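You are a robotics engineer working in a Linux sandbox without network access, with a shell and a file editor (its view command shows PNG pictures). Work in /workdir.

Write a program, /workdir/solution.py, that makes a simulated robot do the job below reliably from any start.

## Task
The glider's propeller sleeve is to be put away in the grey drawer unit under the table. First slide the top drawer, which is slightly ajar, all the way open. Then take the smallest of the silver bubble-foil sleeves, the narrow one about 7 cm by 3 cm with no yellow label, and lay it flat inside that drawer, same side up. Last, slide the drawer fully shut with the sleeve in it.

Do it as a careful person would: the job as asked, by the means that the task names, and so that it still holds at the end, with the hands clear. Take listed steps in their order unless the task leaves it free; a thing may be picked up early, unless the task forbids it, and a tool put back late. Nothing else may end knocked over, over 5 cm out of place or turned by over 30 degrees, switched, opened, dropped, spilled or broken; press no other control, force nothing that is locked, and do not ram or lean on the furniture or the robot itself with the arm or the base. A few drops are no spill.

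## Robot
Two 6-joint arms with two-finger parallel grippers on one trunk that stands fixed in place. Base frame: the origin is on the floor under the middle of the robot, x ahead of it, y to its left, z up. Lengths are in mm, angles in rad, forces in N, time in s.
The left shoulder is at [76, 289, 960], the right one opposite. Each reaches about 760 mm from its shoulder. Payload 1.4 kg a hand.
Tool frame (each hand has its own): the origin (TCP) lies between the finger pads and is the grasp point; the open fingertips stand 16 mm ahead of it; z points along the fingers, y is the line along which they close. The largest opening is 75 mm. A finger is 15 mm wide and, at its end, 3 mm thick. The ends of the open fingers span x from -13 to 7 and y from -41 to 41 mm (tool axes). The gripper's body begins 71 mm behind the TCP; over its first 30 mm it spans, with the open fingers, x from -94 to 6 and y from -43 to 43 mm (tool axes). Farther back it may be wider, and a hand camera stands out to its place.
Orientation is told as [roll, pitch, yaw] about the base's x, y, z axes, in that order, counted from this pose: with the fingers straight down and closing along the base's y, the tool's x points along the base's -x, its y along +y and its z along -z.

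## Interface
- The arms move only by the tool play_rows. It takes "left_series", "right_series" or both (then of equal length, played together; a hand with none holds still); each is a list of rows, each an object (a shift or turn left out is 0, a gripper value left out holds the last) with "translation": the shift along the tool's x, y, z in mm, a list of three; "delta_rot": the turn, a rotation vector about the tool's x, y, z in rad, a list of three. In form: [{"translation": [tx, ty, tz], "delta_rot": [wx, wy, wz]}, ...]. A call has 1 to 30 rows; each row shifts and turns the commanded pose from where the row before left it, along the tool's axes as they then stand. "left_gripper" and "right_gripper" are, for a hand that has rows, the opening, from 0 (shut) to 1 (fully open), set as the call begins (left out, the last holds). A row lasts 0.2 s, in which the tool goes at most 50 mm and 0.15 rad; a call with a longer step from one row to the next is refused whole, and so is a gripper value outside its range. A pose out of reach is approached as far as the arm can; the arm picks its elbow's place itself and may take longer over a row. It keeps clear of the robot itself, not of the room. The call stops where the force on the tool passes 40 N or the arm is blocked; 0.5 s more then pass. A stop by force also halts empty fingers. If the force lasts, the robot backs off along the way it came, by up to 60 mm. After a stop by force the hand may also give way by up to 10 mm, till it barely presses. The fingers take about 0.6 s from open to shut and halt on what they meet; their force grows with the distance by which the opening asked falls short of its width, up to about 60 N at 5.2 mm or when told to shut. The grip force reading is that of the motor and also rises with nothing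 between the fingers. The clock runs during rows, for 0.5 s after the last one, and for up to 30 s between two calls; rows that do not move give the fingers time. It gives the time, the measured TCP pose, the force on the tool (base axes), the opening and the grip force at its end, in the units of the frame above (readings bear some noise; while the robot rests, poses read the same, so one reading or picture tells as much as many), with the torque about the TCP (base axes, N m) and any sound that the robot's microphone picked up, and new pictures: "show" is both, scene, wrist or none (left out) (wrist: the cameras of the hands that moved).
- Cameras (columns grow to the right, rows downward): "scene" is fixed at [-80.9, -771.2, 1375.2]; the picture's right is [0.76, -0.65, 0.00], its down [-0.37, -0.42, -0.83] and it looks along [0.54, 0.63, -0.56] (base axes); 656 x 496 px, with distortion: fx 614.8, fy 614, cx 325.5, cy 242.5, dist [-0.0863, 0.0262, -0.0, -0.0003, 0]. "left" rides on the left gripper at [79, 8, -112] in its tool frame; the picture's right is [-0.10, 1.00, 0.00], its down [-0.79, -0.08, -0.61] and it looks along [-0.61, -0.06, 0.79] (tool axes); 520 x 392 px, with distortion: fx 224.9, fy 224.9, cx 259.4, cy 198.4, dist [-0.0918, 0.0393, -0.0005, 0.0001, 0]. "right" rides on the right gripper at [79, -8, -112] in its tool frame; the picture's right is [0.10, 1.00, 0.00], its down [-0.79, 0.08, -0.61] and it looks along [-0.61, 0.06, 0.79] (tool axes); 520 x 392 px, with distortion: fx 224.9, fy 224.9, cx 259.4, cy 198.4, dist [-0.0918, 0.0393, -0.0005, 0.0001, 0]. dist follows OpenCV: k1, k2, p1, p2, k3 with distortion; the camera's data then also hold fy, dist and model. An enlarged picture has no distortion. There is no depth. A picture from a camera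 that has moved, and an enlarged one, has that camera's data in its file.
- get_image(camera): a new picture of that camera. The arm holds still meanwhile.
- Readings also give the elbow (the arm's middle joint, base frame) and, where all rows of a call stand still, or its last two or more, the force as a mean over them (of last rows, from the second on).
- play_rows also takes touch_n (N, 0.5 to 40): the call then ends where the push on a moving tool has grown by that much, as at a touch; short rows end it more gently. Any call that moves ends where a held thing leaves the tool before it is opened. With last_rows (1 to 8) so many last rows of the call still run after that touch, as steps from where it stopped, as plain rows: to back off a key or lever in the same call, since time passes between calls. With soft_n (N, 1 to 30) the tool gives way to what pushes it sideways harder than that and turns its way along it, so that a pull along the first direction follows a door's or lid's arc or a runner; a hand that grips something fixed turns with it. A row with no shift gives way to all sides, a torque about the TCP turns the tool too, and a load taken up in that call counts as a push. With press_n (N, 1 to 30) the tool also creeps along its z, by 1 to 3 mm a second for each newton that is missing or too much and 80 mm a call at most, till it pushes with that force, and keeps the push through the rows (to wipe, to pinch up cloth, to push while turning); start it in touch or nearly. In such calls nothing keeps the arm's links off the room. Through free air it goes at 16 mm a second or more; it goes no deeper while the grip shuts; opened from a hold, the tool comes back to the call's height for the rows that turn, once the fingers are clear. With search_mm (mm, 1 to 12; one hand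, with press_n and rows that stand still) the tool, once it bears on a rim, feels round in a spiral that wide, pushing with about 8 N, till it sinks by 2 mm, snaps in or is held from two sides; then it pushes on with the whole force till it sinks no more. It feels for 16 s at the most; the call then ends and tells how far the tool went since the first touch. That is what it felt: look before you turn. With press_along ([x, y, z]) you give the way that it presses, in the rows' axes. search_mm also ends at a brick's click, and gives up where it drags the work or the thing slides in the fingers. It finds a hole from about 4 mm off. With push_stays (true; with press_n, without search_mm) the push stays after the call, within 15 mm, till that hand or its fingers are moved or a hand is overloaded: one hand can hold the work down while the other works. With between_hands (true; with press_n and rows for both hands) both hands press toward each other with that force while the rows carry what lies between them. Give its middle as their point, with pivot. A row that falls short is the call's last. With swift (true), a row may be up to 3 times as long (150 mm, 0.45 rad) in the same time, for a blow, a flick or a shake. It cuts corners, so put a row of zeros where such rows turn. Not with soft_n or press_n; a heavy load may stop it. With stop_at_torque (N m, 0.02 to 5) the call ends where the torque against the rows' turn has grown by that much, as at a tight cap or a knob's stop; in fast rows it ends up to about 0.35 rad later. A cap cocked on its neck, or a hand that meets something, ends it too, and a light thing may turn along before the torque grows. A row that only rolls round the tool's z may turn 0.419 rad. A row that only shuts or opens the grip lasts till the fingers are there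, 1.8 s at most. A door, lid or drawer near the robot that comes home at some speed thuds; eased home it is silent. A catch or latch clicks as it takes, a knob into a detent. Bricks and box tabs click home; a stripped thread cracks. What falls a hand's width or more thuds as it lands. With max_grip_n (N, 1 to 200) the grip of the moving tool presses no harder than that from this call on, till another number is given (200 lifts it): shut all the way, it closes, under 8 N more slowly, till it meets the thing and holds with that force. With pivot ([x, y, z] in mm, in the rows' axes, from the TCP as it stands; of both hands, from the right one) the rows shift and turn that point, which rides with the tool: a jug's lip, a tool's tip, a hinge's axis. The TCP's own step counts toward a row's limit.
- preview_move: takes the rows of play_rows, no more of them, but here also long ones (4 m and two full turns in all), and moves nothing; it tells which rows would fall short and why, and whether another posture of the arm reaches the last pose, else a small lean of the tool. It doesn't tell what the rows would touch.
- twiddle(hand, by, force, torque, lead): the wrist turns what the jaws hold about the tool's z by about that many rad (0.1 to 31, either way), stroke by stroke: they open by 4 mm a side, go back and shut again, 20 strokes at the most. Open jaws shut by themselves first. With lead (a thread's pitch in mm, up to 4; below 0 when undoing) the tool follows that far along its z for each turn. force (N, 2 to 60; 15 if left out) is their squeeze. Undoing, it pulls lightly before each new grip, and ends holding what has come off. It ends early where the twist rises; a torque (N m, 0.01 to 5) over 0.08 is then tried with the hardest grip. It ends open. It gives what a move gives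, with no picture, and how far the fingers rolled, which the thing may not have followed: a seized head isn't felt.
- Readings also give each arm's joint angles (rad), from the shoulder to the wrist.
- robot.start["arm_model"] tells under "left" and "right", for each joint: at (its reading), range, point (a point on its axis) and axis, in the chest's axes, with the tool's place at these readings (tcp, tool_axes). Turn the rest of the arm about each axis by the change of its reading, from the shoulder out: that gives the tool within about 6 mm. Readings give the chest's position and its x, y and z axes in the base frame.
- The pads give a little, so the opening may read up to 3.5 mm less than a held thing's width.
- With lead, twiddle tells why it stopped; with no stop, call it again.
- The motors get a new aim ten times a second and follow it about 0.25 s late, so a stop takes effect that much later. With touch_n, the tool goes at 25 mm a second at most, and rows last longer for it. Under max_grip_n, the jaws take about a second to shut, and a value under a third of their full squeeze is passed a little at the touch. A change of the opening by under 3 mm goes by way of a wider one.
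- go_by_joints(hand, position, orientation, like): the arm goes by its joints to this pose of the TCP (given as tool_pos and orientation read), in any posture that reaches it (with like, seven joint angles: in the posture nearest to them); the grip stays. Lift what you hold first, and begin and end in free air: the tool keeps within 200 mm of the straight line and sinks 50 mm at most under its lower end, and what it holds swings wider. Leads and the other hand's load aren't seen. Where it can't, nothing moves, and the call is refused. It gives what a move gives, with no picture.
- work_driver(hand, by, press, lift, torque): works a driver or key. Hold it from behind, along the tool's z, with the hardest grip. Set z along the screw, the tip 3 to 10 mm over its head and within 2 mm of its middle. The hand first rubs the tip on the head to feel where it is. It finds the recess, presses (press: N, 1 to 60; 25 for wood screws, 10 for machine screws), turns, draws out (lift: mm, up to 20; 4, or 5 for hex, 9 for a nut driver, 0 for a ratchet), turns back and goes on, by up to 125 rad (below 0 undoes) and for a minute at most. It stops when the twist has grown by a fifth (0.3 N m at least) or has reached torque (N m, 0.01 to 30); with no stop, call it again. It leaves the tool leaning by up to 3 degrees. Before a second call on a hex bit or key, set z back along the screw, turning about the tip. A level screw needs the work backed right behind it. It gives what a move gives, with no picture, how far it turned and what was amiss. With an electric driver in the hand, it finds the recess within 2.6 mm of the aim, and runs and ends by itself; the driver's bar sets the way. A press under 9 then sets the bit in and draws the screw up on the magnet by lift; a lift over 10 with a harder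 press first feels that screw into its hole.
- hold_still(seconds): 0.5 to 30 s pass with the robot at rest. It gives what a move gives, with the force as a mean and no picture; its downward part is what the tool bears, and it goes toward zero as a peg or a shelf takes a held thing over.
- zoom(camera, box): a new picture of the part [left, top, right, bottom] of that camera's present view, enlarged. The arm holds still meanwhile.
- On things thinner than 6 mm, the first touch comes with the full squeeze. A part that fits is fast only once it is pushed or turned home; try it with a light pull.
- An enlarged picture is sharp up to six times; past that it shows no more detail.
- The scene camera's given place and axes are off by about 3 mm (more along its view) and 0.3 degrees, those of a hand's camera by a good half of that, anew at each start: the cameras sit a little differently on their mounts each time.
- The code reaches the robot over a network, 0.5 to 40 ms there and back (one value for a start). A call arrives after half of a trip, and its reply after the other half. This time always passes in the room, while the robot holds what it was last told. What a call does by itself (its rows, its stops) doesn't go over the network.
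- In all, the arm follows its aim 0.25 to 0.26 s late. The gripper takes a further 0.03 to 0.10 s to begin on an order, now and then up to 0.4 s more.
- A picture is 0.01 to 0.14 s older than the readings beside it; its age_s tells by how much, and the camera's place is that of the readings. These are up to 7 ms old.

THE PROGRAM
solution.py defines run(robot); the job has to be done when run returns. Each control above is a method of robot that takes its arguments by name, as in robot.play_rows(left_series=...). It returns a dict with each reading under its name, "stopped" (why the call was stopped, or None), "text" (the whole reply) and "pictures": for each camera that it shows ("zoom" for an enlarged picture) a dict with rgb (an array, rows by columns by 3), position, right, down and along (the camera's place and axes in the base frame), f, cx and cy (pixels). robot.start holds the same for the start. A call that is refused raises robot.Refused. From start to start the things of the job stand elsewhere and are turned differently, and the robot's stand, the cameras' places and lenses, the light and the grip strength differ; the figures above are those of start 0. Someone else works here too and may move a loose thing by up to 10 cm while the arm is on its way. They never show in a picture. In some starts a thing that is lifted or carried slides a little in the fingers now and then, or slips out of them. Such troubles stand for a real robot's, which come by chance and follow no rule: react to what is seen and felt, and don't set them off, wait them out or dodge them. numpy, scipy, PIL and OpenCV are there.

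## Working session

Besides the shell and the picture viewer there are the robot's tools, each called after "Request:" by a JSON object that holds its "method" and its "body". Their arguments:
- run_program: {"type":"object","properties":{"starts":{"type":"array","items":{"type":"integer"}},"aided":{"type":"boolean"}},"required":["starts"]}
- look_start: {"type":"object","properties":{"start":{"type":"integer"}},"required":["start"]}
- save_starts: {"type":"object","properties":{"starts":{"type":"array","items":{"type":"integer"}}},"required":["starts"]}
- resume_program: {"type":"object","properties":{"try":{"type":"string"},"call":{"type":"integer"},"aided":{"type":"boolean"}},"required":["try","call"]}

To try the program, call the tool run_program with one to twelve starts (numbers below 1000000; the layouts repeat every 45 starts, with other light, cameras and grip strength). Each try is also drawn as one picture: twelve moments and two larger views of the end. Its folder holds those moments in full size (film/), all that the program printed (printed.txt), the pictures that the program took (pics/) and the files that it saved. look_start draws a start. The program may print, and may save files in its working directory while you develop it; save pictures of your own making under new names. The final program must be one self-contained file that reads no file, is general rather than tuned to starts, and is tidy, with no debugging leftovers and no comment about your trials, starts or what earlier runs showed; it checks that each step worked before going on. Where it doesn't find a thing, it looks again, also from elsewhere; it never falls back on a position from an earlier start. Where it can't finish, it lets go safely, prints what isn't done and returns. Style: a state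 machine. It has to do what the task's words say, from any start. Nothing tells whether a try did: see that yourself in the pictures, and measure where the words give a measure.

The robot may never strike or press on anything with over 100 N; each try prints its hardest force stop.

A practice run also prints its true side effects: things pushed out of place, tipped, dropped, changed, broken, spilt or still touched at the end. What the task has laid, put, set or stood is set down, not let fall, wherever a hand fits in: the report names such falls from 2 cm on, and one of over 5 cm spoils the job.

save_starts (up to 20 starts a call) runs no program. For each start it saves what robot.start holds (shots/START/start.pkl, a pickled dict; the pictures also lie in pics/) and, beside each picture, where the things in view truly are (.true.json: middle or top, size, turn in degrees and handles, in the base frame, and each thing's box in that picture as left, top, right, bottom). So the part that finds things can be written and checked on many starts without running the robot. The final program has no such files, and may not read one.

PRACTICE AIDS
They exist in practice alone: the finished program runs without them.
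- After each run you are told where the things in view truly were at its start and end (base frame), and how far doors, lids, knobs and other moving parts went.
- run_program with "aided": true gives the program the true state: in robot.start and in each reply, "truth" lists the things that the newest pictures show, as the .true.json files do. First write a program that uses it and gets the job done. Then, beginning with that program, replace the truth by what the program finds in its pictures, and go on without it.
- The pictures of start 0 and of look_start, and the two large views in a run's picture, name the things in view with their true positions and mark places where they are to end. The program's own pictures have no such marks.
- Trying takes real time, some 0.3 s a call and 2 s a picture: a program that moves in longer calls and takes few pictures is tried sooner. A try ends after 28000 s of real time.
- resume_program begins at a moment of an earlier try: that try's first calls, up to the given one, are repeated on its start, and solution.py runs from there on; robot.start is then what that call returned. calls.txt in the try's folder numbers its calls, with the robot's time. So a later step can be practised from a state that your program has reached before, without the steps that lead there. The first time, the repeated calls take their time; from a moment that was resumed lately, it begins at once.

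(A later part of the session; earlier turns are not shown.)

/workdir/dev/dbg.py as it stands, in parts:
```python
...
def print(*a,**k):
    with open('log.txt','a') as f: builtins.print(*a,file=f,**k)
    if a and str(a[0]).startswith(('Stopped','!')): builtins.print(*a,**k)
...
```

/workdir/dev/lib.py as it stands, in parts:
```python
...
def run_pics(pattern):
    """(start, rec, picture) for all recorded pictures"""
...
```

```bash
cd /workdir/dev; cat p_plan.py
```

```text
# ------------------------------------------------------------------------------------ planning

def room_for(desk, hand, p, R, opening, slid, fingers=False):
    """The arm's clearance at tool poses, counting little reach to spare as little room too."""
    q, slack = inverse(hand, p, np.broadcast_to(R, p.shape + (3,)))
    reached = (slack > 3) & (joint_margin(q) > 0.06)
    room = np.full(reached.shape, -100.0)
    room[reached] = desk.clearance(hand, q[reached], opening, np.broadcast_to(slid, room.shape)[reached], fingers)
    return np.minimum(room, 9 + slack)


def drawer_holds(kind):
    """Ways to take the shut drawer, in the desk frame: TCP, tool axes, cost; and the opening."""
    if kind == "handle":
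        y, pitch, roll, swing = grid([-40, 0, 40], degrees(35, 65, 10), degrees(-90, 90, 180), degrees(-30, 30, 15))
        R = attitude(0.0, pitch, roll) @ turn([0, 1, 0], swing)
        p = np.stack([0 * y, y, 0 * y + HANDLE_Z], -1)
        return p, R, 0.3 * np.abs(y) + 50 * np.abs(swing) + 60 * np.abs(pitch - 1), 36.0
    if kind == "wall":
        x, y, heading, pitch = grid(np.arange(105, 490, 25.0), [-WALL_Y, WALL_Y], [0, np.pi], degrees(60, 120, 10))
        p = np.stack([x, y, 0 * x + WALL_TOP - 12], -1)
        return p, attitude(heading, pitch), 30 + 30 * np.abs(pitch - np.pi / 2), 66.0
    y, heading, pitch, roll = grid([-210, -160, 160, 210], degrees(-30, 30, 15), degrees(25, 65, 10),
                                   degrees(-90, 90, 45))
    R = attitude(heading, pitch, roll)
    p = np.stack([0 * y + PANEL_X[0] - 4, y, 0 * y + HANDLE_Z + 5], -1) - TIP * R[..., 2]
    return p, R, 60 * np.abs(heading) + 30 * np.abs(pitch - 0.6), 0.0


def plan_stroke(desk, slid, goal, kinds, busy_hand):
    """The hold that moves the drawer farthest from slid toward goal (both: how far it is out)."""
    way = np.sign(goal - slid) if abs(goal - slid) > 1 else np.sign(goal - TRAVEL / 2)
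    stations = np.r_[np.arange(slid, goal, 20 * way), goal, goal + 15 * way]
    best = None
    for kind, hand in itertools.product(kinds, HANDS):
        p, R, cost, opening = drawer_holds(kind)
        p, R = desk.to_base(p), desk.axes @ R
        back = -STAND_OFF * (desk.inward + 0 * p if kind == "panel" else R[..., 2])
        if kind == "panel":
            back = 0.5 * back
        start = p - slid * desk.inward
        room = np.minimum(room_for(desk, hand, start, R, opening, slid),
                          room_for(desk, hand, start + back, R, opening, slid))
        for k in np.flatnonzero(room > 12):
            along = p[k] - stations[:, None] * desk.inward
            rooms = np.minimum.accumulate(room_for(desk, hand, along, R[k], opening, stations))
            can_end = (rooms > 12) & (room_for(desk, hand, along + back[k], R[k], opening, stations) > 12)
            last = bool(can_end[-2] and rooms[-1] > 6) and (kind == "panel" or goal > 0)
            ends = np.flatnonzero(can_end & (np.abs(stations - goal) > 50))
            if not last and len(ends) < 3:
                continue
            end = -2 if last else ends[-1]
            score = (abs(stations[end] - slid) + 100 * last - cost[k] + 3 * min(room[k], rooms[end], 35)
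                     + 20 * (hand == busy_hand))
            if best is None or score > best.score:
                best = Stroke(score, kind, hand, start[k], R[k], back[k], opening, stations[end], last)
    if best is None:
        raise Trouble("no hold on the drawer is in reach")
    return best


def resting(point, R):
    """The TCP at which the fingertips stand on the level surface at this point."""
    lowest = np.minimum(-6 * R[..., 2, 0], 7 * R[..., 2, 0])
    return point - TIP * R[..., 2] - lowest[..., None] * UP


def plan_look(desk, hand, targets, slid):
    """Tool poses, best first, from which the hand's camera sees the targets past the fingertips."""
    middle = targets.mean(0)
    swing, pitch, roll, distance = grid(degrees(-90, 90, 15), degrees(40, 130, 10), degrees(-90, 90, 90),
                                        [220, 280, 340, 400])
    R = attitude(heading_of(middle - arm_root(hand)) + swing, pitch, roll)
    sight = R @ unit(CAMERA_ALONG - 0.45 * CAMERA_DOWN)
    eye = middle - distance[:, None] * sight
    rays = (targets - eye[:, None]) @ R
    depth = np.maximum(rays @ CAMERA_ALONG, 1)
    covered = (np.abs(rays[..., 1]) < 1.05 * depth) & (np.abs(rays @ CAMERA_DOWN / depth + 0.49) < 0.37)
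    score = covered.mean(1) - 1.2 * sight[:, 2] - distance / 1500 - 0.05 * np.abs(roll)
    p = eye - R @ CAMERA
    clear = np.flatnonzero(room_for(desk, hand, p, R, FULL_OPENING, slid, fingers=True) > 25)
    return [(score[k], p[k], R[k]) for k in clear[np.argsort(-score[clear])]]


def plan_grasp(desk, sleeve, slid, flattest):
    """The best grasp across the sleeve, or None. Jaws that close askew turn it into line."""
    skew, flip, pitch, off = grid(degrees(-42, 42, 6), [0, np.pi], degrees(flattest, 110, 4), [-8, 0, 8])
    heading = sleeve.axis + flip + skew
    R = attitude(heading, pitch)
    ahead = 9 * np.cos(pitch)[:, None] * level(heading)
    p = resting(sleeve.centre - SLEEVE_HEIGHT / 2 * UP + off[:, None] * level(sleeve.axis) + ahead, R)
    cost = (35 * np.abs(skew) + 50 * skew ** 2 + 0.8 * np.abs(off) + 10 * np.abs(pitch - 1.4)
            + 50 * np.maximum(0.95 - pitch, 0))
    opening = FULL_OPENING if sleeve.centre[2] > TABLE_Z else 56.0
    best = None
    for hand in HANDS:
        room = room_for(desk, hand, p, R, opening, slid)
        clear = room > 12
        for rise in (18, LIFT):
            above = room_for(desk, hand, p[clear] + rise * UP, R[clear], opening, slid, fingers=True)
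            room[clear] = np.minimum(room[clear], above + 4)
        score = np.where(room > 12, 1.5 * np.minimum(room, 28) - cost, -np.inf)
        k = score.argmax()
        if np.isfinite(score[k]) and (best is None or score[k] > best.score):
            eye_height = (p[k] + R[k] @ CAMERA - sleeve.centre)[2]
            rise = max(LIFT, 150 * np.tan(min(0.42, pitch[k] + 0.02)) - eye_height)
            best = Touch(score[k], hand, p[k], R[k], rise, opening, None)
    return best


def plan_rake(desk, sleeve, slid, share):
    """Where to set the shut fingertips down behind the sleeve, and the pull that brings it nearer; or None.

    With a share under 1 they come down on its far slope instead of on the table.
    """
    lengths = np.arange(0, 171, 10.0)
    swing, pitch, roll = grid(degrees(-30, 30, 10), degrees(28, 58, 6), np.radians([-105, -90, -75, 0, 75, 90, 105]))
    best = None
    for way in level(degrees(0, 345, 15)):
        goals = sleeve.centre + lengths[:, None] * way
        x, y, _ = desk.to_local(goals).T
        far = np.min([np.linalg.norm((goals - arm_root(hand))[:, :2], axis=-1) for hand in HANDS], 0)
        allowed = ((x >= min(TABLE_FRONT + 45, x[0])) & (x < max(x[0], 120)) & (y <= max(TABLE_LEFT - 50, y[0]))
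                   & (far < far[0] - 25))
        loss = np.maximum(far - 590, 0) + 0.25 * lengths + 0.3 * np.maximum(TABLE_FRONT + 70 - x, 0)
        if not allowed.any():
            continue
        n = np.where(allowed, loss, np.inf).argmin()
        lengthwise = abs(dot(way, level(sleeve.axis)))
        extent = np.hypot(SLEEVE_LENGTH * lengthwise, SLEEVE_WIDTH * np.sqrt(1 - lengthwise ** 2)) / 2
        start = sleeve.centre - SLEEVE_HEIGHT / 2 * UP - share * (extent + 16) * way
        pull = (lengths[n] + 8 * share) * way
        for hand in HANDS:
            heading = heading_of(sleeve.centre - arm_root(hand)) + swing
            R = attitude(heading, pitch, roll)
            p = resting(start, R)
            room = np.min([room_for(desk, hand, p + t * pull, R, 0, slid) for t in (0, 0.5, 1)], 0)
            trailing = -dot(level(heading), way)
            score = np.minimum(room, 25) + 10 * trailing - loss[n] - 40 * lengthwise ** 2
            score[(room < 11) | (trailing < -0.1)] = -np.inf
            k = score.argmax()
            if np.isfinite(score[k]) and (best is None or score[k] > best.score):
                best = Touch(score[k], hand, p[k], R[k], LIFT, 0.0, pull)
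    return best


def plan_touch(desk, sleeve, slid):
    """The surest next move: a steep grasp, else raking the sleeve nearer, else a flat grasp; or None."""
    if sleeve.centre[2] < TABLE_Z:
        return plan_grasp(desk, sleeve, slid, 46)
    return (plan_grasp(desk, sleeve, slid, 46) or plan_rake(desk, sleeve, slid, 1.0)
            or plan_grasp(desk, sleeve, slid, 14) or plan_rake(desk, sleeve, slid, 0.6)
            or plan_rake(desk, sleeve, slid, 0.2))


def blend(poses, step=20.0):
    """Points and tool axes along the straight lines through the poses."""
    points, axes = [], []
    for (p0, R0), (p1, R1) in zip(poses, poses[1:]):
        twist = Rotation.from_matrix(R0.T @ R1).as_rotvec()
        t = np.linspace(0, 1, 2 + int(max(np.linalg.norm(p1 - p0) / step, np.linalg.norm(twist) / 0.1)))[:, None]
        points.append(p0 + t * (p1 - p0))
        axes.append(R0 @ Rotation.from_rotvec(t * twist).as_matrix())
    return np.vstack(points), np.vstack(axes)


def plan_carry(desk, grasp, sleeve, spots, space, slid):
    """Poses that take the held sleeve low across the table and down onto one of the free spots."""
    ends = (sleeve.centre - grasp.p + np.outer([-0.5, 0, 0.5], SLEEVE_LENGTH * level(sleeve.axis))) @ grasp.R
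    heading, tilt = heading_of(grasp.R[:, 1]) - np.pi / 2, np.arctan2(-grasp.R[2, 2], -grasp.R[2, 0])

    def is_clear(poses):
        p, R = blend(poses)
        return (desk.gap(p[:, None] + ends @ np.swapaxes(R, 1, 2), slid).min() > 22
                and room_for(desk, grasp.hand, p, R, 25, slid, fingers=True).min() > 11)

    lifted = (grasp.p + LIFT * UP, grasp.R)
    here = desk.to_local(lifted[0])
    leads = [[lifted]]
    if here[2] > TABLE_Z:
        y, swing, pitch = grid(np.clip(here[1], -150, [110, 150, 190, 260, 330]), degrees(-75, 75, 15),
                               degrees(14, 110, 8))
        R = attitude(heading + swing, pitch)
        on, off = (desk.to_base(np.stack([0 * y + x, y, 0 * y + here[2]], -1))
                   for x in (min(here[0], TABLE_FRONT + 20), TABLE_FRONT - 55))
        room = np.minimum(*(room_for(desk, grasp.hand, p, R, 25, slid, fingers=True) for p in (on, off)))
        cost = 20 * np.abs(swing) + 40 * np.abs(pitch - tilt) + 0.3 * y - np.minimum(room, 30)
        leads = ([lifted, (on[i], R[i]), (off[i], R[i])] for i in np.argsort(cost) if room[i] > 14)
        leads = list(itertools.islice(filter(is_clear, leads), 6))
    k, swing, pitch = grid(np.arange(len(spots)), degrees(-90, 90, 15), np.maximum(tilt + degrees(-24, 24, 8), 0.84))
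    R = attitude(heading + swing, pitch)
    p = resting(spots[k], R)
    room = np.minimum(*(room_for(desk, grasp.hand, p + rise * UP, R, 50, slid) for rise in (0, 90)))
    cost = (150 * np.abs(pitch - tilt) + 10 * np.abs(swing) - 2 * np.minimum(room, 35) - 2 * np.minimum(space[k], 75)
            + 0.05 * np.linalg.norm(p - grasp.p, axis=-1))
    for i in [i for i in np.argsort(cost) if room[i] > 14][:100]:
        for lead, drop in itertools.product(leads, (60, 130, 0)):
            height = max(here[2] - drop - p[i, 2], 60)
            way = [(p[i] + height * UP, R[i]), (p[i] + 45 * UP, R[i])]
            if is_clear(lead[-1:] + way):
                return lead[1:] + way + [(p[i], R[i])]
    return None
```

```bash
cd /workdir/dev; cat p_main.py; cat aid.py dbg.py mk.sh lg.sh vw.py
```

```text
# ------------------------------------------------------------------------------- state machine

class Job:
    """Each state is a method that does one step, checks it and returns the next state."""

    def __init__(self, robot):
        self.robot = robot
        self.arms = {hand: Arm(robot, hand) for hand in HANDS}
        self.arm = None
        self.rng = np.random.default_rng(0)
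        self.desk = self.floor = self.sleeve = self.touch = None
        self.spots = self.space = None
        self.slid = AJAR
        self.holding = False
        self.corrections = 0
        self.todo = ["open the drawer", "lay the sleeve in the drawer", "shut the drawer"]

    def run(self):
        state, visits = self.survey, Counter()
        try:
            while state:
                visits[state.__name__] += 1
                if visits[state.__name__] > 15:
                    raise Trouble(f"the step '{state.__name__}' keeps failing")
                state = state()
        except (Trouble, self.robot.Refused) as trouble:
            print(f"Stopped: {trouble}. Not done: {'; '.join(self.todo) or 'park the arm'}.")
            self.let_go()

    # Moving

    def go(self, p, R, opening=None):
        self.go_joints(inverse(self.arm.hand, p, R)[0], opening)

    def go_joints(self, goal, opening=None):
        arm = self.arm
        for _ in range(3):
            arm.restate_aim()
            width = max(arm.opening, opening or 0)
            route = find_route(arm.joints(), goal, lambda q: self.desk.clearance(arm.hand, q, width, self.slid),
                               self.rng)
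            if arm.travel(route, opening):
                return
        raise Trouble("the arm is held up on its way")

    def park(self):
        if self.arm:
            self.go_joints(PARKED)
        self.arm = None

    def use(self, hand):
        if self.arm and self.arm.hand != hand:
            self.park()
        self.arm = self.arms[hand]
        return self.arm

    def correct_aim(self, seen):
        """Move the planned touch along with the sleeve; False if it has to be planned anew."""
        shift, swing = seen.centre - self.sleeve.centre, wrap(seen.axis - self.sleeve.axis, np.pi)
        touch = self.touch._replace(p=self.touch.p + shift)
        room = room_for(self.desk, touch.hand, touch.p[None], touch.R, touch.opening, self.slid)[0]
        self.sleeve, self.touch = seen, touch
        return np.linalg.norm(shift) < 30 and abs(swing) < 0.3 and room > 5

    def still_holds(self):
        self.holding = self.holding and PINCH + 1.5 < self.arm.width < 33
        return self.holding

    def let_go(self):
        """Set down whatever is held, open the hand and take it away."""
        with contextlib.suppress(Trouble, self.robot.Refused):
            if self.holding:
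                self.arm.creep(-UP, 320, 8)
            if self.arm:
                self.arm.grip(max(self.arm.opening, 45), rows=2)
                self.arm.shift(-45 * self.arm.aim_R[:, 2], 10)
            self.park()

    def move_drawer(self, goal, kinds):
        """One stroke toward goal; True once the drawer has come to its end there."""
        stroke = plan_stroke(self.desk, self.slid, goal, kinds, self.arm and self.arm.hand)
        arm = self.use(stroke.hand)
        way = self.desk.inward * (1 if goal == 0 else -1)
        self.go(stroke.p + stroke.back, stroke.R, stroke.opening)
        hold = stroke.p if stroke.kind == "panel" else self.see_hold(stroke)
        arrived = arm.follow([(hold + stroke.back, stroke.R), (hold, stroke.R)], 12)
        if arrived and stroke.kind != "panel":
            arm.grip(0, max_grip_n=25)
            arrived = 7 < arm.width < 19
            arm.shift(arrived * dot(arm.p - arm.aim_p, stroke.R[:, 1]) * stroke.R[:, 1])
        ended = False
        if arrived:
            start = arm.p
            arm.clicked = False
            free = arm.shift(max(abs(stroke.end - self.slid) - 32 * stroke.last, 0) * way, 14)
            ended = not free or (stroke.last and arm.creep(way, 80, 4.0 if goal else 2.5, until_click=not goal))
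            self.slid = np.clip(self.slid + dot(start - arm.p, self.desk.inward), 0, TRAVEL + 6)
            arm.shift(-0.7 * dot(arm.aim_p - arm.p, way) * way)
        arm.grip(stroke.opening)
        arm.shift(stroke.back, 15)
        return ended and abs(self.slid - goal) < 32

    # Seeing

    def picture(self, camera):
        picture = self.robot.get_image(camera=camera)["pictures"][camera]
        return hide_arms(picture, self.arms.values()) if camera == "scene" else hide_hand(picture, self.arms[camera])

    def views(self, local_targets, count):
        """Hand-camera pictures of these points (desk frame), each from another place."""
        targets = self.desk.to_base(local_targets.reshape(-1, 3))
        looks = [(score + 0.3 * (self.arms[hand] is self.arm), hand, p, R)
                 for hand in HANDS for score, p, R in plan_look(self.desk, hand, targets, self.slid)]
        for _ in range(count):
            if not looks:
                return
            _, hand, p, R = max(looks, key=lambda look: look[0])
            looks = [look for look in looks if np.linalg.norm(look[2] - p) > 110]
            self.use(hand)
            self.go(p, R, FULL_OPENING)
            yield self.picture(hand)

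    def see_hold(self, stroke):
        """Where the hand, standing off from the handle or the drawer's wall, sees it."""
        desk = self.desk
        if stroke.kind == "handle":
            along, across, plain = desk.axes[:, 1], stroke.R[:, 1] * np.sign(stroke.R[2, 1]), 25
            middle = stroke.p
        else:
            along, across, plain = desk.inward, -desk.axes[:, 1] * np.sign(desk.to_local(stroke.p)[1]), 2
            middle = stroke.p + (WALL_TOP - stroke.p[2]) * UP
        for aside in (0, -25, 25):
            if aside:
                self.arm.follow([(stroke.p + stroke.back + 0.4 * aside * across, stroke.R)], 10)
            off = find_ridge(self.picture(stroke.hand), middle + aside * across, along, across, plain)
            if off is not None:
                return stroke.p + (aside + off) * across
        raise Trouble(f"the drawer's {stroke.kind} is not in sight")

    def sight(self, picture, near, within, least=0.6):
        """The sleeve within so many mm of a point on the table or in the drawer, or None."""
        if near[2] < TABLE_Z:
            floor = Floor(picture, self.desk, self.slid)
            found = floor.find_sleeve()
        else:
            local = self.desk.to_local(near)
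            found = find_on_table(picture, self.desk, local - within, local + within)
        return found if found and found.score > least and np.abs(found.centre - near).max() < 1.5 * within else None

    # States

    def survey(self):
        """Fold both arms out of the way and find the table."""
        for arm in self.arms.values():
            arm.travel([arm.joints(), PARKED])
        for camera in ("scene", "scene", "left", "right"):
            self.desk = find_desk(self.picture(camera))
            if self.desk:
                return self.open_drawer
        raise Trouble("the table is not in sight")

    def open_drawer(self):
        if not self.move_drawer(TRAVEL, ("handle", "wall")):
            return self.open_drawer
        self.slid -= 6
        self.todo.pop(0)
        return self.inspect_drawer

    def inspect_drawer(self):
        """Look into the open drawer for room."""
        for picture in self.views(plane(np.arange(130, 351, 55) - self.slid, np.arange(-200, 201, 50), FLOOR_Z), 4):
            self.floor = Floor(picture, self.desk, self.slid)
            self.spots, self.space = self.floor.free_spots()
            if len(self.spots) >= 20:
                return self.find_sleeve
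        raise Trouble("no room is seen in the drawer")

    def find_sleeve(self):
        """Search the table: with the scene camera, then with the hands' cameras."""
        self.park()
        strip = np.array([TABLE_FRONT - 15, -330]), np.array([280, TABLE_LEFT + 15])
        pictures = itertools.chain(
            (self.picture("scene") for _ in range(2)),
            *(self.views(plane([0, 70, 140], y + np.arange(-120, 121, 60), TABLE_Z), 2) for y in (280, 60, -160)))
        for picture in pictures:
            self.sleeve = find_on_table(picture, self.desk, *strip)
            if self.sleeve and self.sleeve.score > 0.66:
                return self.approach
        raise Trouble("the sleeve is not in sight")

    def approach(self):
        """Bring a hand over the sleeve and aim it by what the cameras see from there."""
        expected = self.sleeve
        self.touch = touch = plan_touch(self.desk, expected, self.slid)
        if touch is None:
            raise Trouble("the sleeve is out of reach")
        self.use(touch.hand)
        self.go(touch.p + touch.rise * UP, touch.R, touch.opening)
        far = self.sight(self.picture("scene"), expected.centre, 120, 0.66) if expected.centre[2] > TABLE_Z else None
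        seen = fuse(self.sight(self.picture(touch.hand), expected.centre, 120), far)
        if seen is None:
            return self.find_sleeve
        return self.touch_down if self.correct_aim(seen) else self.approach

    def touch_down(self):
        """Set the fingertips down by the sleeve, and look once more: now the surface's height is sure."""
        arm, touch = self.arm, self.touch
        arm.follow([(touch.p + 28 * UP, touch.R), (touch.p, touch.R)], 8)
        arm.creep(-UP, 40, 5)
        onward = self.pick_up if touch.pull is None else self.rake
        if (touch.p + touch.R @ CAMERA - self.sleeve.centre)[2] < 18:
            return onward
        picture = self.picture(touch.hand)
        picture["position"] = picture["position"] + touch.p - arm.p
        seen = self.sight(picture, self.sleeve.centre, 100)
        self.corrections += 1
        if seen is None or np.linalg.norm(seen.centre - self.sleeve.centre) < 8 + 4 * self.corrections:
            self.corrections = 0
            return onward
        arm.follow([(touch.p + 28 * UP, touch.R)], 10)
        return self.touch_down if self.correct_aim(seen) else self.approach

    def rake(self):
        """Draw the sleeve nearer with the shut fingertips."""
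        arm, touch = self.arm, self.touch
        arm.shift(7 * UP)
        arm.shift(touch.pull, 9)
        arm.follow([(arm.aim_p - 10 * unit(touch.pull) + 20 * UP, touch.R),
                    (touch.p + touch.pull + 70 * UP, touch.R)], 10)
        self.sleeve = self.sight(self.picture(touch.hand), self.sleeve.centre + touch.pull / 2, 150)
        return self.approach if self.sleeve else self.find_sleeve

    def pick_up(self):
        """Close the jaws on the sleeve, no farther than would tip it on edge, and lift it."""
        arm, touch = self.arm, self.touch
        arm.shift(5 * UP)
        arm.grip(PINCH, rows=8, max_grip_n=10)
        self.holding = True
        if self.still_holds():
            arm.follow([(touch.p + LIFT * UP, touch.R)], 10)
        if self.still_holds():
            return self.lay_down
        arm.grip(touch.opening)
        arm.follow([(touch.p + touch.rise * UP, touch.R)], 10)
        return self.approach

    def lay_down(self):
        arm = self.arm
        path = plan_carry(self.desk, self.touch, self.sleeve, self.spots, self.space, self.slid)
        if path is None:
            raise Trouble("there is no way into the drawer for the sleeve")
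        p, R = path[-1]
        if not arm.follow(path[:-1], 22) and self.still_holds():
            self.go(*path[-2])
        if self.still_holds():
            arm.follow([(p, R)], 8)
        if not self.still_holds():
            return self.search_drawer
        arm.creep(-UP, 45, 5)
        arm.grip(50, rows=3)
        self.holding = False
        arm.follow([(p + 70 * UP, R)], 10)
        self.sleeve = self.sight(self.picture(arm.hand), p, 50, 0.5)
        if self.sleeve is None:
            return self.search_drawer
        self.todo.pop(0)
        return self.shut_drawer

    def search_drawer(self):
        """The sleeve has left the hand: look for it in the drawer, else on the table."""
        for picture in self.views(plane(np.arange(100, 431, 55) - self.slid, np.arange(-200, 201, 50), FLOOR_Z), 3):
            self.sleeve = Floor(picture, self.desk, self.slid).find_sleeve()
            if self.sleeve.score > 0.5:
                return self.approach
        return self.find_sleeve

    def shut_drawer(self):
        if not self.move_drawer(0.0, ("panel", "wall")):
            return self.shut_drawer
        self.slid = 0.0
        self.todo.pop(0)
        return self.finish

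    def finish(self):
        self.park()


def run(robot):
    Job(robot).run()

def _wrap_state(name):
    f=getattr(Job,name)
    def g(self,*a):
        print('==',name,f'slid {self.slid:.0f}'); self.robot.tag=name; self.robot.job=self
        self.robot.trail.append(name[:4])
        r=f(self,*a); return r
    g.__name__=name; setattr(Job,name,g)
_play=Arm.play
def play(self,rows,opening=None,**o):
    r=_play(self,rows,opening,**o)
    log(self,f'  {len(rows)}r')
    if self.reply['stopped']: self.robot.trail.append('[STOP '+str(self.reply['stopped'])[:40]+']')
    elif not r: self.robot.trail.append('[short]')
    if 'heard' in self.reply['text']: self.robot.trail.append('<'+self.reply['text'].split('heard')[1].split('\n')[0][2:14]+'>')
    return r
Arm.play=play
def _tap(name,fmt):
    f=globals()[name]
    def g(*a,**k):
        r=f(*a,**k); print('   ',name,fmt(r,*a) if r is not None else None); return r
    globals()[name]=g
_pr=lambda R:f'head {np.degrees(heading_of(R[:,2])):.0f} pitch {np.degrees(np.arcsin(-R[2,2])):.0f} roll {np.degrees(np.arctan2(R[2,1],-R[2,0])):.0f}'
_tap('find_desk',lambda r,*a:f'{r.origin} {np.degrees(r.yaw):.1f}')
_tap('find_ridge',lambda r,*a:r)
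_tap('match_sleeve',lambda r,*a:f'{r.score:.2f} {r.centre} {np.degrees(r.axis):.0f} elev {np.degrees(np.arcsin(unit(r.eye-r.centre)[2])):.0f}')
_tap('fuse',lambda r,*a:f'{r.centre}')
_tap('plan_stroke',lambda r,*a:f'{r.kind} {r.hand} {a[1]:.0f}->{r.end:.0f} {r.last} {_pr(r.R)}')
_tap('plan_grasp',lambda r,*a:f'{r.hand} {r.p} {_pr(r.R)}')
_tap('plan_rake',lambda r,*a:f'{r.hand} {r.p} {_pr(r.R)} pull {r.pull}')
_tap('plan_carry',lambda r,*a:f'{len(a[3])} spots; {a[0].to_local(r[-1][0])+[a[5],0,0]} {_pr(r[-1][1])}')
_sh=Job.see_hold
def see_hold(self,stroke):
    t=self.robot.tag; self.robot.tag='hold_'+stroke.kind; r=_sh(self,stroke); self.robot.tag=t; return r
Job.see_hold=see_hold
for n in [k for k in list(vars(Job))[list(vars(Job)).index('survey'):] if callable(getattr(Job,k)) and not k.startswith('_')]: _wrap_state(n)
def run(robot):
    s=Spy(robot); s.trail=[]
    try: Job(s).run()
    finally: print('!',' '.join(k+(str(n) if n>1 else '') for k,n in ((k,len(list(g))) for k,g in itertools.groupby(s.trail))))

np.set_printoptions(precision=1,suppress=True,linewidth=200)
import builtins
def print(*a,**k):
    with open('log.txt','a') as f: builtins.print(*a,file=f,**k)
    if a and str(a[0]).startswith(('Stopped','!')): builtins.print(*a,**k)
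def log(a,tag):
    r=a.reply; h=a.hand
    extra=[l[:260] for l in r['text'].split('\n') if not l.startswith(('left_','right_','chest','time_s','truth')) and 'allow a turn' not in l]
    print(f"{tag} {h[0]} t={r['time_s']} p={a.p} err={a.p-a.aim_p} rot={Rotation.from_matrix(a.R@a.aim_R.T).as_rotvec()*57.3} F={a.force} w={a.width} gf={r[h+'_finger_force']} {extra if extra else ''}")
def truth(r,name):
    for t in r.get('truth',[]):
        if t['name']==name: return t
def true_sleeve(robot):
    t=truth(robot.get_image(camera='scene'),'padded propeller sleeve')
    print('   SLEEVE',t['centre'],t['yaw'],'tilt',t['tilt'],t['foot_top_z'])
    return np.array(t['centre']),np.radians(t['yaw'])
def true_desk(robot):
    t=truth(robot.start,'top table drawer unit drawer'); a=-np.array(t['axis']); yaw=np.radians(round(np.degrees(np.arctan2(a[1],a[0]))))
    return Desk(np.array(t['handles'][0])+t['now']*level(yaw),yaw)

class Spy:
    """records truth and pictures"""
    def __init__(s,robot):
        s._r=robot; s.start=robot.start; s.Refused=robot.Refused; s.n=0; s.tag=''; s.rec=[]; s.last={}
    def __getattr__(s,name):
        f=getattr(s._r,name)
        def g(**k):
            r=f(**k); s.n+=1; s.last.update({k:v for k,v in r.items() if k.startswith(('left_','right_'))})
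            if r.get('pictures'):
                tr={t['name']:t for t in r.get('truth',[]) if t['name'] in ('padded propeller sleeve','top table drawer unit drawer')}
                s.rec.append(dict(n=s.n,tag=s.tag,cams=list(r['pictures']),truth=tr,read=dict(s.last)))
                import pickle; pickle.dump(s.rec,open('rec.pkl','wb'))
                t=tr.get('padded propeller sleeve')
                print(f'  pic {s.n} {s.tag} {list(r["pictures"])}',(t['centre'],t['yaw']+15,t['tilt']) if t else '',tr.get('top table drawer unit drawer',{}).get('now',''))
            return r
        return g
def run(robot):
    Job(Spy(robot)).run()
#!/bin/sh
cd /workdir/dev; cat p_model.py p_motion.py p_vision.py p_plan.py p_main.py "$@" > ../solution.py; python3 -c "import ast;ast.parse(open('/workdir/solution.py').read())"
#!/bin/sh
# lg.sh run from-pattern [lines]
awk "/$2/{f=1} f" /workdir/runs/$1/log.txt | sed "s/'stops so far[^']*',\? \?//; s/ \[\]$//; s/ rot=\[[^]]*\]//; s/  */ /g; s/\[ /[/g" | head -${3:-40} | cut -c1-${4:-170}
# vw.py run n n n ... : pictures by Spy call number
import sys
from lib import *
from PIL import ImageDraw
fs=[]
for a in sys.argv[1:]:
    if '_' in a: pics={r['n']:fn for s,r,c,P,fn in run_pics(a)}; run=a
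    else: fs.append((run+' '+a,pics[int(a)]))
cols=3; w,h=(520,392) if len(fs)<=9 else (400,302)
if len(fs)>9: cols=4
W=Image.new('RGB',(w*cols,h*((len(fs)+cols-1)//cols)))
for i,(n,f) in enumerate(fs):
    im=Image.open(f).convert('RGB').resize((w,h)).point(lambda v:255*(v/255)**0.8); ImageDraw.Draw(im).text((3,3),n,fill=(0,255,255)); W.paste(im,((i%cols)*w,(i//cols)*h))
W.save('/tmp/a.png')
```

```bash
cd /workdir/dev; ls ../runs | tail -12; ./lg.sh $(cd ../runs; ls -d 022*36*) "== open_drawer" 75 150; cat lib.py
```

```text
018_start7
019_start36
019_start6
019_start9
020_start36
021_start36
022_start17
022_start2
022_start20
022_start36
022_start41
022_start6
== open_drawer slid 40
 plan_stroke handle right 40->200 False head -0 pitch 55 roll -90
 23r r t=12.6 p=[507.6 -86.8 661.7] err=[0.1 -0.1 3.4] F=[-2.7 -3.1 3.7] w=36.0 gf=0.0 
 pic 5 hold_handle ['right'] ([717.0, 113.0, 804.0], 50.0, 0) 40.0
 find_ridge 11.0
 7r r t=14.6 p=[558.9 -84.2 613.8] err=[2.2 2.7 6.5] F=[-4.9 -2.6 4.6] w=36.0 gf=0.0 
 1r r t=17.2 p=[554.4 -84.7 609.5] err=[-2.3 2.2 2.2] F=[-0.1 -0.2 1.1] w=11.6 gf=22.2 
 1r r t=18.0 p=[554.4 -84.8 609.5] err=[-1.8 2.1 2.6] F=[-0.8 0. 2.2] w=11.6 gf=21.9 
 12r r t=20.9 p=[406.6 -78.7 608. ] err=[10.4 7.8 1.1] F=[5.4 -0.6 0.1] w=11.6 gf=21.2 
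 1r r t=21.9 p=[408.2 -81.3 607.7] err=[4.7 5.2 0.8] F=[1.7 2.3 -0.2] w=11.3 gf=24.9 
 1r r t=22.8 p=[404.9 -83.7 606.2] err=[1.4 2.8 -0.7] F=[-0.2 0.9 -1.7] w=36.5 gf=0.0 
 5r r t=24.4 p=[364. -87. 659.7] err=[0.7 -0.6 -4.6] F=[2.5 0.3 -2.6] w=36.5 gf=0.0 
== open_drawer slid 188
 plan_stroke wall right 188->368 False head -0 pitch 60 roll 0
 21r r t=29.5 p=[469.7 -322. 686.4] err=[0.4 1.7 2.8] F=[-2.1 0.4 2.7] w=66.4 gf=0.0 
 pic 14 hold_wall ['right'] ([717.0, 113.0, 804.0], 50.0, 0) 182.4
 find_ridge -2.0
 7r r t=31.5 p=[505. -324.7 625.9] err=[0.7 1. 2.9] F=[-3.5 0. 4.1] w=66.4 gf=0.1 
 1r r t=35.0 p=[508.6 -326.1 626.6] err=[4.3 -0.4 3.6] F=[-3.6 -0.3 4.2] w=13.0 gf=25.1 
 1r r t=35.7 p=[508.8 -326.7 626.6] err=[4.5 -0.6 3.6] F=[-1.9 -0.9 2.6] w=13.0 gf=24.8 
 13r r t=38.9 p=[343.9 -327.7 626.2] err=[19.6 -2.1 3.2] F=[5.1 -0.8 0.7] w=12.5 gf=21.7 
 1r r t=39.6 p=[347.5 -328. 626.6] err=[9.5 -2.3 3.6] F=[-2.3 -0.9 0.9] w=12.5 gf=21.8 
 1r r t=40.8 p=[341.3 -325.1 623.6] err=[3.3 0.6 0.6] F=[-1.2 0.4 1. ] w=66.1 gf=0.1 
 5r r t=42.3 p=[305.9 -325.2 681.3] err=[2.9 0.4 -2.3] F=[0.7 -0.4 -4.3] w=66.1 gf=0.1 
== open_drawer slid 353
 plan_stroke wall right 353->445 True head -0 pitch 70 roll 0
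 8r r t=44.6 p=[417.4 -325. 690.1] err=[1.9 -1.5 1.3] F=[-4.9 0.3 4.1] w=66.1 gf=0.0 
 pic 23 hold_wall ['right'] ([717.0, 113.0, 804.0], 50.0, 0) 313.2
 find_ridge -2.0
 7r r t=46.6 p=[440.3 -326.1 624.7] err=[0.9 -0.5 1.7] F=[-2.2 0.5 3.1] w=66.1 gf=0.0 
 1r r t=50.0 p=[442.8 -327. 624.7] err=[3.4 -1.4 1.7] F=[-2.6 0. 3.2] w=13.3 gf=20.8 
 1r r t=51.2 p=[442.7 -327.8 624.6] err=[3.3 -0.8 1.6] F=[-0.1 0.4 2.3] w=12.8 gf=26.3 
 5r r t=52.8 p=[408.9 -328. 625.6] err=[29.8 -1.2 2.6] F=[4.9 -1.6 0.1] w=12.5 gf=24.3 
 1r r t=53.5 p=[405.4 -328.1 625.5] err=[30.3 -1.3 2.5] F=[4.7 0.3 0. ] w=12.5 gf=23.9 
 1r r t=54.3 p=[402.2 -328.3 625.3] err=[31.1 -1.5 2.3] F=[6.3 0.4 0.1] w=12.5 gf=23.5 
 1r r t=55.0 p=[397.5 -328.2 625.4] err=[30.4 -1.4 2.4] F=[5.4 0.9 -0.3] w=12.5 gf=23.8 
 1r r t=55.8 p=[392.8 -328. 625.2] err=[29.7 -1.2 2.2] F=[5.9 -0.3 -0.4] w=12.5 gf=23.4 
 1r r t=56.5 p=[389. -328. 624.9] err=[29.9 -1.2 1.9] F=[6.1 0. -4. ] w=12.5 gf=23.0 
 1r r t=57.3 p=[385. -328.1 625.1] err=[29.9 -1.3 2.1] F=[5.8 1.7 0.2] w=12.5 gf=23.2 
 1r r t=58.0 p=[380.7 -328.1 624.9] err=[29.6 -1.3 1.9] F=[5.7 1.4 -2. ] w=12.5 gf=23.8 
 1r r t=58.8 p=[376.8 -327.8 625. ] err=[29.7 -1. 2. ] F=[6.3 0.2 -0.4] w=12.5 gf=23.5 
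 1r r t=59.5 p=[373. -328.3 624.8] err=[29.9 -1.5 1.8] F=[4.1 1.2 -1.8] w=12.5 gf=23.0 
 1r r t=60.3 p=[369.2 -327.7 624.8] err=[30.1 -1. 1.8] F=[5. 0.5 -2. ] w=12.5 gf=23.3 
 1r r t=61.0 p=[364.5 -327.9 625. ] err=[29.4 -1.2 2. ] F=[4.4 0.7 -2.7] w=12.5 gf=23.1 
 1r r t=61.8 p=[361.6 -328. 624.9] err=[30.5 -1.3 1.9] F=[4.7 1.6 0.9] w=12.5 gf=23.2 
 1r r t=62.5 p=[357.5 -327.8 624.8] err=[30.4 -1.1 1.8] F=[5.4 0.4 -0.6] w=12.5 gf=23.2 
 1r r t=63.2 p=[352.4 -328. 624.8] err=[29.3 -1.3 1.8] F=[3.2 1.6 -1.9] w=12.5 gf=23.4 
 1r r t=64.0 p=[349.3 -328.1 624.7] err=[30.2 -1.4 1.7] F=[4.9 1. -2.1] w=12.5 gf=24.0 
 1r r t=64.7 p=[344.5 -328. 625. ] err=[29.4 -1.3 2. ] F=[4.1 1.6 -2.4] w=12.5 gf=22.9 
 1r r t=65.5 p=[341.5 -328. 625. ] err=[30.4 -1.3 2. ] F=[4.7 1.5 -2.8] w=12.5 gf=23.1 
 1r r t=66.2 p=[336.5 -328. 624.9] err=[29.4 -1.3 1.9] F=[3.9 1.1 -2.5] w=12.5 gf=22.8 
 1r r t=67.0 p=[333.1 -328.1 625.1] err=[30. -1.4 2.1] F=[3.3 0.1 -2.7] w=12.5 gf=23.5 
 1r r t=67.7 p=[328. -328. 624.9] err=[28.9 -1.4 1.9] F=[3.4 -0.7 -1.7] w=12.5 gf=23.4 
 1r r t=68.5 p=[331.7 -328.1 624.9] err=[12.4 -1.4 1.9] F=[-2.1 -1.3 1. ] w=12.5 gf=23.7 
 1r r t=69.4 p=[322.1 -325.5 623. ] err=[2.8 1.2 0. ] F=[0.6 0.1 -0.1] w=65.5 gf=0.0 
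 5r r t=71.0 p=[296.8 -324.9 685. ] err=[1.4 1.7 -3.8] F=[1.3 0.5 -4.3] w=65.5 gf=0.1 
== open_drawer slid 451
 plan_stroke wall right 451->445 True head -0 pitch 90 roll 0
 8r r t=73.4 p=[320.7 -320.8 694.7] err=[4.6 2.5 1.7] F=[0.2 0.2 0.9] w=65.5 gf=0.0 
 pic 52 hold_wall ['right'] ([717.0, 113.0, 804.0], 50.0, 0) 422.5
 find_ridge -6.0
 7r r t=75.4 p=[316.9 -327. 625.1] err=[0.8 2.3 2.1] F=[-1.9 1. 4.2] w=65.5 gf=0.1 
 1r r t=78.7 p=[318.9 -328.3 623.6] err=[2.8 1. 0.6] F=[-1.3 0.8 1.8] w=13.3 gf=22.9 
 1r r t=79.5 p=[318.9 -327.9 623.6] err=[2.8 0.4 0.6] F=[-1.3 0.5 3.2] w=13.0 gf=22.1 
 1r r t=80.2 p=[318.9 -327.9 623.6] err=[2.8 0.4 0.6] F=[-1.2 -0.3 3.2] w=13.0 gf=22.2 
 1r r t=81.0 p=[319.4 -328.1 623.5] err=[7.3 0.2 0.5] F=[4.4 -0.8 -0.8] w=13.0 gf=21.9 
 1r r t=81.7 p=[319. -328.1 623.5] err=[10.9 0.2 0.5] F=[3.8 0.3 0.7] w=12.8 gf=21.8 
 1r r t=82.5 p=[318.6 -328. 623.6] err=[2.9 0.3 0.6] F=[-2.7 0. 2.1] w=12.8 gf=21.4 
 1r r t=83.6 p=[318.8 -326.8 623.9] err=[3.1 1.5 0.9] F=[-1.8 0.7 2.6] w=66.1 gf=0.1 
 5r r t=85.2 p=[315.3 -326.6 689.4] err=[-0.4 1.7 -3.6] F=[2.8 0.2 -3.5] w=66.1 gf=0.0 
== inspect_drawer slid 445
 10r r t=87.9 p=[365.7 -86.9 848.1] err=[-3.1 0.4 -6.9] F=[-3.6 -2.8 -1. ] w=75.1 gf=0.1 
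 pic 63 inspect_drawer ['right'] ([717.0, 113.0, 804.0], 50.0, 0) 422.6
== find_sleeve slid 445
 17r r t=91.9 p=[146.3 -297.8 989.3] err=[4.4 2.3 2.3] F=[1.2 0.1 1.2] w=75.1 gf=0.1 
import os
_here=os.path.dirname(os.path.abspath(__file__))
for _f in ('p_model','p_motion','p_vision','p_plan'):
    if os.path.exists(f'{_here}/{_f}.py'): exec(compile(open(f'{_here}/{_f}.py').read(),f'{_here}/{_f}.py','exec'))
from util import load,pic,Image,json,pickle
def desk_of(s):
    d,R,o,S,T=load(s%45); return Desk(o+40*R[:,0],np.arctan2(R[1,0],R[0,0])),np.array(S['centre']),np.radians(S['yaw']+15)
class FakeRobot:
    def __init__(s,d): s.start=d
def arms_of(d): return [Arm(FakeRobot(d),h) for h in HANDS]
import glob
def run_pics(pattern):
    """(start, rec, picture) for all recorded pictures"""
    for f in sorted(glob.glob(f'/workdir/runs/{pattern}/rec.pkl')):
        dn=os.path.dirname(f); s=int(dn.split('start')[-1]); rec=pickle.load(open(f,'rb'))
        files=[x for x in sorted(glob.glob(dn+'/pics/*.png')) if not os.path.basename(x).startswith('000')]
        items=[(r,c) for r in rec for c in r['cams']]
        if len(files)!=len(items): continue
        for (r,c),fn in zip(items,files):
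            P=pic(fn)
            for k in ('position','right','down','along'): P[k]=np.array(P[k],float)
            yield s,r,c,P,fn
def arm_for(r,cam,P,width=75):
    if cam+'_tool_pos' in r['read']: return Arm(FakeRobot(r['read']),cam)
    d=load(0)[0]; A=Arm(FakeRobot(d),cam); Q=d['pictures'][cam]
    C0=np.stack([Q['right'],Q['down'],Q['along']],1); C=np.stack([P['right'],P['down'],P['along']],1)
    M=C@C0.T; A.p=P['position']+M@(A.p-Q['position']); A.R=M@A.R; A.width=width; return A
```

```bash
cd /workdir/dev; ./lg.sh 022_start36 "== shut_drawer" 48 190
```

```text
== shut_drawer slid 445
 plan_stroke wall left 445->325 False head -0 pitch 60 roll 0
 12r l t=148.4 p=[334.9 151.2 680.8] err=[-3.5 0.5 -2.8] F=[-0.1 -1.7 0. ] w=65.5 gf=0.0 
 pic 100 hold_wall ['left'] ([418.0, 56.0, 583.0], 36.0, 0) 422.4
 find_ridge -5.0
 7r l t=150.4 p=[373.1 155.4 624.5] err=[-0.3 -0.2 1.5] F=[-1.7 0.3 3.6] w=65.5 gf=0.0 
 1r l t=154.5 p=[374.6 149.1 624.6] err=[1.2 -6.5 1.6] F=[-1.4 -1.7 1.7] w=12.8 gf=27.2 
 1r l t=155.2 p=[373.9 147.3 624.7] err=[0.5 -1.8 1.7] F=[-2.6 0.6 3.4] w=12.5 gf=25.6 
 9r l t=157.5 p=[482.7 146.9 624.6] err=[-10.7 -1.9 1.6] F=[-7.1 0.3 6.2] w=12.2 gf=23.5 
 1r l t=158.3 p=[482.7 146.8 625. ] err=[-3.2 -2. 2. ] F=[1.8 -1.9 2.8] w=12.2 gf=24.3 
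 1r l t=159.6 p=[487.5 146.9 625.8] err=[1.6 -1.9 2.8] F=[0.9 -1.1 1.4] w=65.5 gf=0.0 
 5r l t=161.2 p=[451.3 150.4 679. ] err=[0.4 1.5 -4.6] F=[4.7 -0.5 -4.8] w=65.5 gf=0.2 
== shut_drawer slid 336
 plan_stroke wall left 336->196 False head -0 pitch 60 roll 0
 6r l t=163.2 p=[319.5 154.3 679.6] err=[-2.7 3.6 -4. ] F=[3.4 -1. -5.4] w=65.5 gf=0.1 
 pic 109 hold_wall ['left'] ([526.0, 56.0, 583.0], 36.0, 0) 314.4
 find_ridge -34.0
 9r l t=165.0 p=[330.4 184.2 670.6] err=[-26.9 -0.4 47.6] F=[-1.1 0.4 0.3] w=65.5 gf=0.1 ['stopped in row 6 (left hand): the force on the tool passed its limit at 40 N (the readings are from
 1r l t=165.7 p=[330.4 184.2 670.6] err=[0. 0. 0.] F=[-1.3 -0.5 1.6] w=65.5 gf=0.0
 5r l t=167.3 p=[304.3 184. 715.2] err=[8.9 -0.3 -16. ] F=[1.9 0.5 -3.4] w=65.5 gf=0.0 ["left hand out of reach, approached as far as the arm can: row 5 (row 5: the arm would meet the robot'
== shut_drawer slid 336
 plan_stroke wall left 336->196 False head -0 pitch 60 roll 0
 2r l t=169.3 p=[322.9 152. 684.6] err=[0.7 1.3 1. ] F=[-0.6 -0.1 5.3] w=65.5 gf=0.0
 pic 115 hold_wall ['left'] ([526.0, 56.0, 583.0], 36.0, 0) 314.2
 find_ridge -37.0
 10r l t=171.9 p=[416.7 183.4 664.6] err=[59.4 -4.2 41.6] F=[-5.9 7.6 21.6] w=65.0 gf=0.0
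 1r l t=177.5 p=[419.2 175.1 665.8] err=[61.9 -12.5 42.8] F=[-4.8 3.8 20.7] w=17.7 gf=21.3
 1r l t=178.2 p=[419. 174.2 666.4] err=[61.8 -1.1 43.4] F=[-5.1 8.9 21.6] w=16.2 gf=20.2
 10r l t=180.9 p=[523.8 177.9 670.5] err=[26.6 3. 47.5] F=[-1.8 0.2 1.9] w=0.0 gf=0.0 ['stopped in row 10 (left hand): the force on the tool passed its limit at 56 N (the readings are from a
 1r l t=181.6 p=[523.8 177.6 670.5] err=[0. -0.3 0. ] F=[-4.4 1.1 2.2] w=0.0 gf=0.0
 1r l t=183.2 p=[521.1 190.2 671.6] err=[-2.7 12.3 1.1] F=[-7.3 5.2 6.1] w=65.0 gf=0.0
 5r l t=184.7 p=[490.4 179.3 725.7] err=[1.6 1.3 -5.4] F=[3.5 -0.1 -4.2] w=65.5 gf=0.0
== shut_drawer slid 231
 plan_stroke panel left 231->51 False head -0 pitch 55 roll 90
 24r l t=192.1 p=[338.9 73.7 618.4] err=[-0.7 0. -0.7] F=[0.2 1. 2.8] w=0.0 gf=42.3
 4r l t=193.4 p=[375.7 70.7 623.8] err=[1.1 -2.9 4.7] F=[-1. 0.5 2.7] w=0.0 gf=42.1
 13r l t=196.6 p=[543. 69.6 618.8] err=[-11.6 -3.5 -0.3] F=[-4.4 -0.1 3.1] w=0.0 gf=41.9
 1r l t=197.3 p=[541.6 70.6 616.5] err=[-4.9 -2.6 -2.6] F=[3.2 -3.1 -1.9] w=0.0 gf=41.7
 1r l t=198.1 p=[541.6 70.9 616.4] err=[-4.9 -2.3 -2.7] F=[1.2 -3.2 -0.9] w=0.0 gf=42.5
 3r l t=199.2 p=[508.2 76.1 612.4] err=[-3.3 2.9 -6.7] F=[5.5 -4.1 -6.8] w=0.0 gf=42.3
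== shut_drawer slid 64
 plan_stroke panel left 64->0 True head -0 pitch 25 roll 90
 10r l t=202.6 p=[503.5 73.2 616.3] err=[1.9 -0.1 3.5] F=[-2.4 2. 3.9] w=0.0 gf=42.5
 4r l t=204.0 p=[536.5 70.5 618.2] err=[-0.1 -2.7 5.4] F=[-2. 1. 2.6] w=0.0 gf=42.8
 3r l t=205.1 p=[562.8 69.6 616.7] err=[-5.8 -3.5 3.9] F=[-9.4 3.4 9. ] w=0.0 gf=42.2
 1r l t=205.9 p=[565.7 69.5 616.9] err=[-5.4 -3.6 4.1] F=[-7.4 2.1 5.6] w=0.0 gf=42.5
 1r l t=206.6 p=[568.4 69.3 616.7] err=[-5.2 -3.8 3.9] F=[-8.1 1.8 5.5] w=0.0 gf=42.2
 1r l t=207.4 p=[570.2 69.3 616.8] err=[-5.9 -3.8 4. ] F=[-7.2 1.2 6.5] w=0.0 gf=41.8
```

```bash
cd /workdir/dev; cat > /tmp/q.py <<'E'
import sys; sys.path.insert(0,'/workdir/dev')
from lib import *
seen=set(); fs=[]
for s,r,c,P,fn in run_pics('0[12]*'):
    d=r['truth'].get('top table drawer unit drawer')
    if c=='scene' and r['tag']=='find_sleeve' and s not in seen:
        seen.add(s); fs.append(fn); print(s,fn,d and d['now'])
W=Image.new('RGB',(520*3,392*3))
for i,f in enumerate(fs[:9]): W.paste(Image.open(f).convert('RGB').resize((520,392)),((i%3)*520,(i//3)*392))
W.save('/tmp/a.png')
E
python3 /tmp/q.py
```

```text
17 /workdir/runs/013_start17/pics/032_scene.png 445.0
2 /workdir/runs/013_start2/pics/066_scene.png 445.0
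3 /workdir/runs/013_start3/pics/040_scene.png 445.0
32 /workdir/runs/013_start32/pics/074_scene.png 445.0
6 /workdir/runs/013_start6/pics/055_scene.png 445.0
7 /workdir/runs/013_start7/pics/033_scene.png 427.0
36 /workdir/runs/019_start36/pics/080_scene.png 436.0
9 /workdir/runs/019_start9/pics/080_scene.png 445.0
20 /workdir/runs/022_start20/pics/057_scene.png 445.0
41 /workdir/runs/022_start41/pics/079_scene.png 439.9
```

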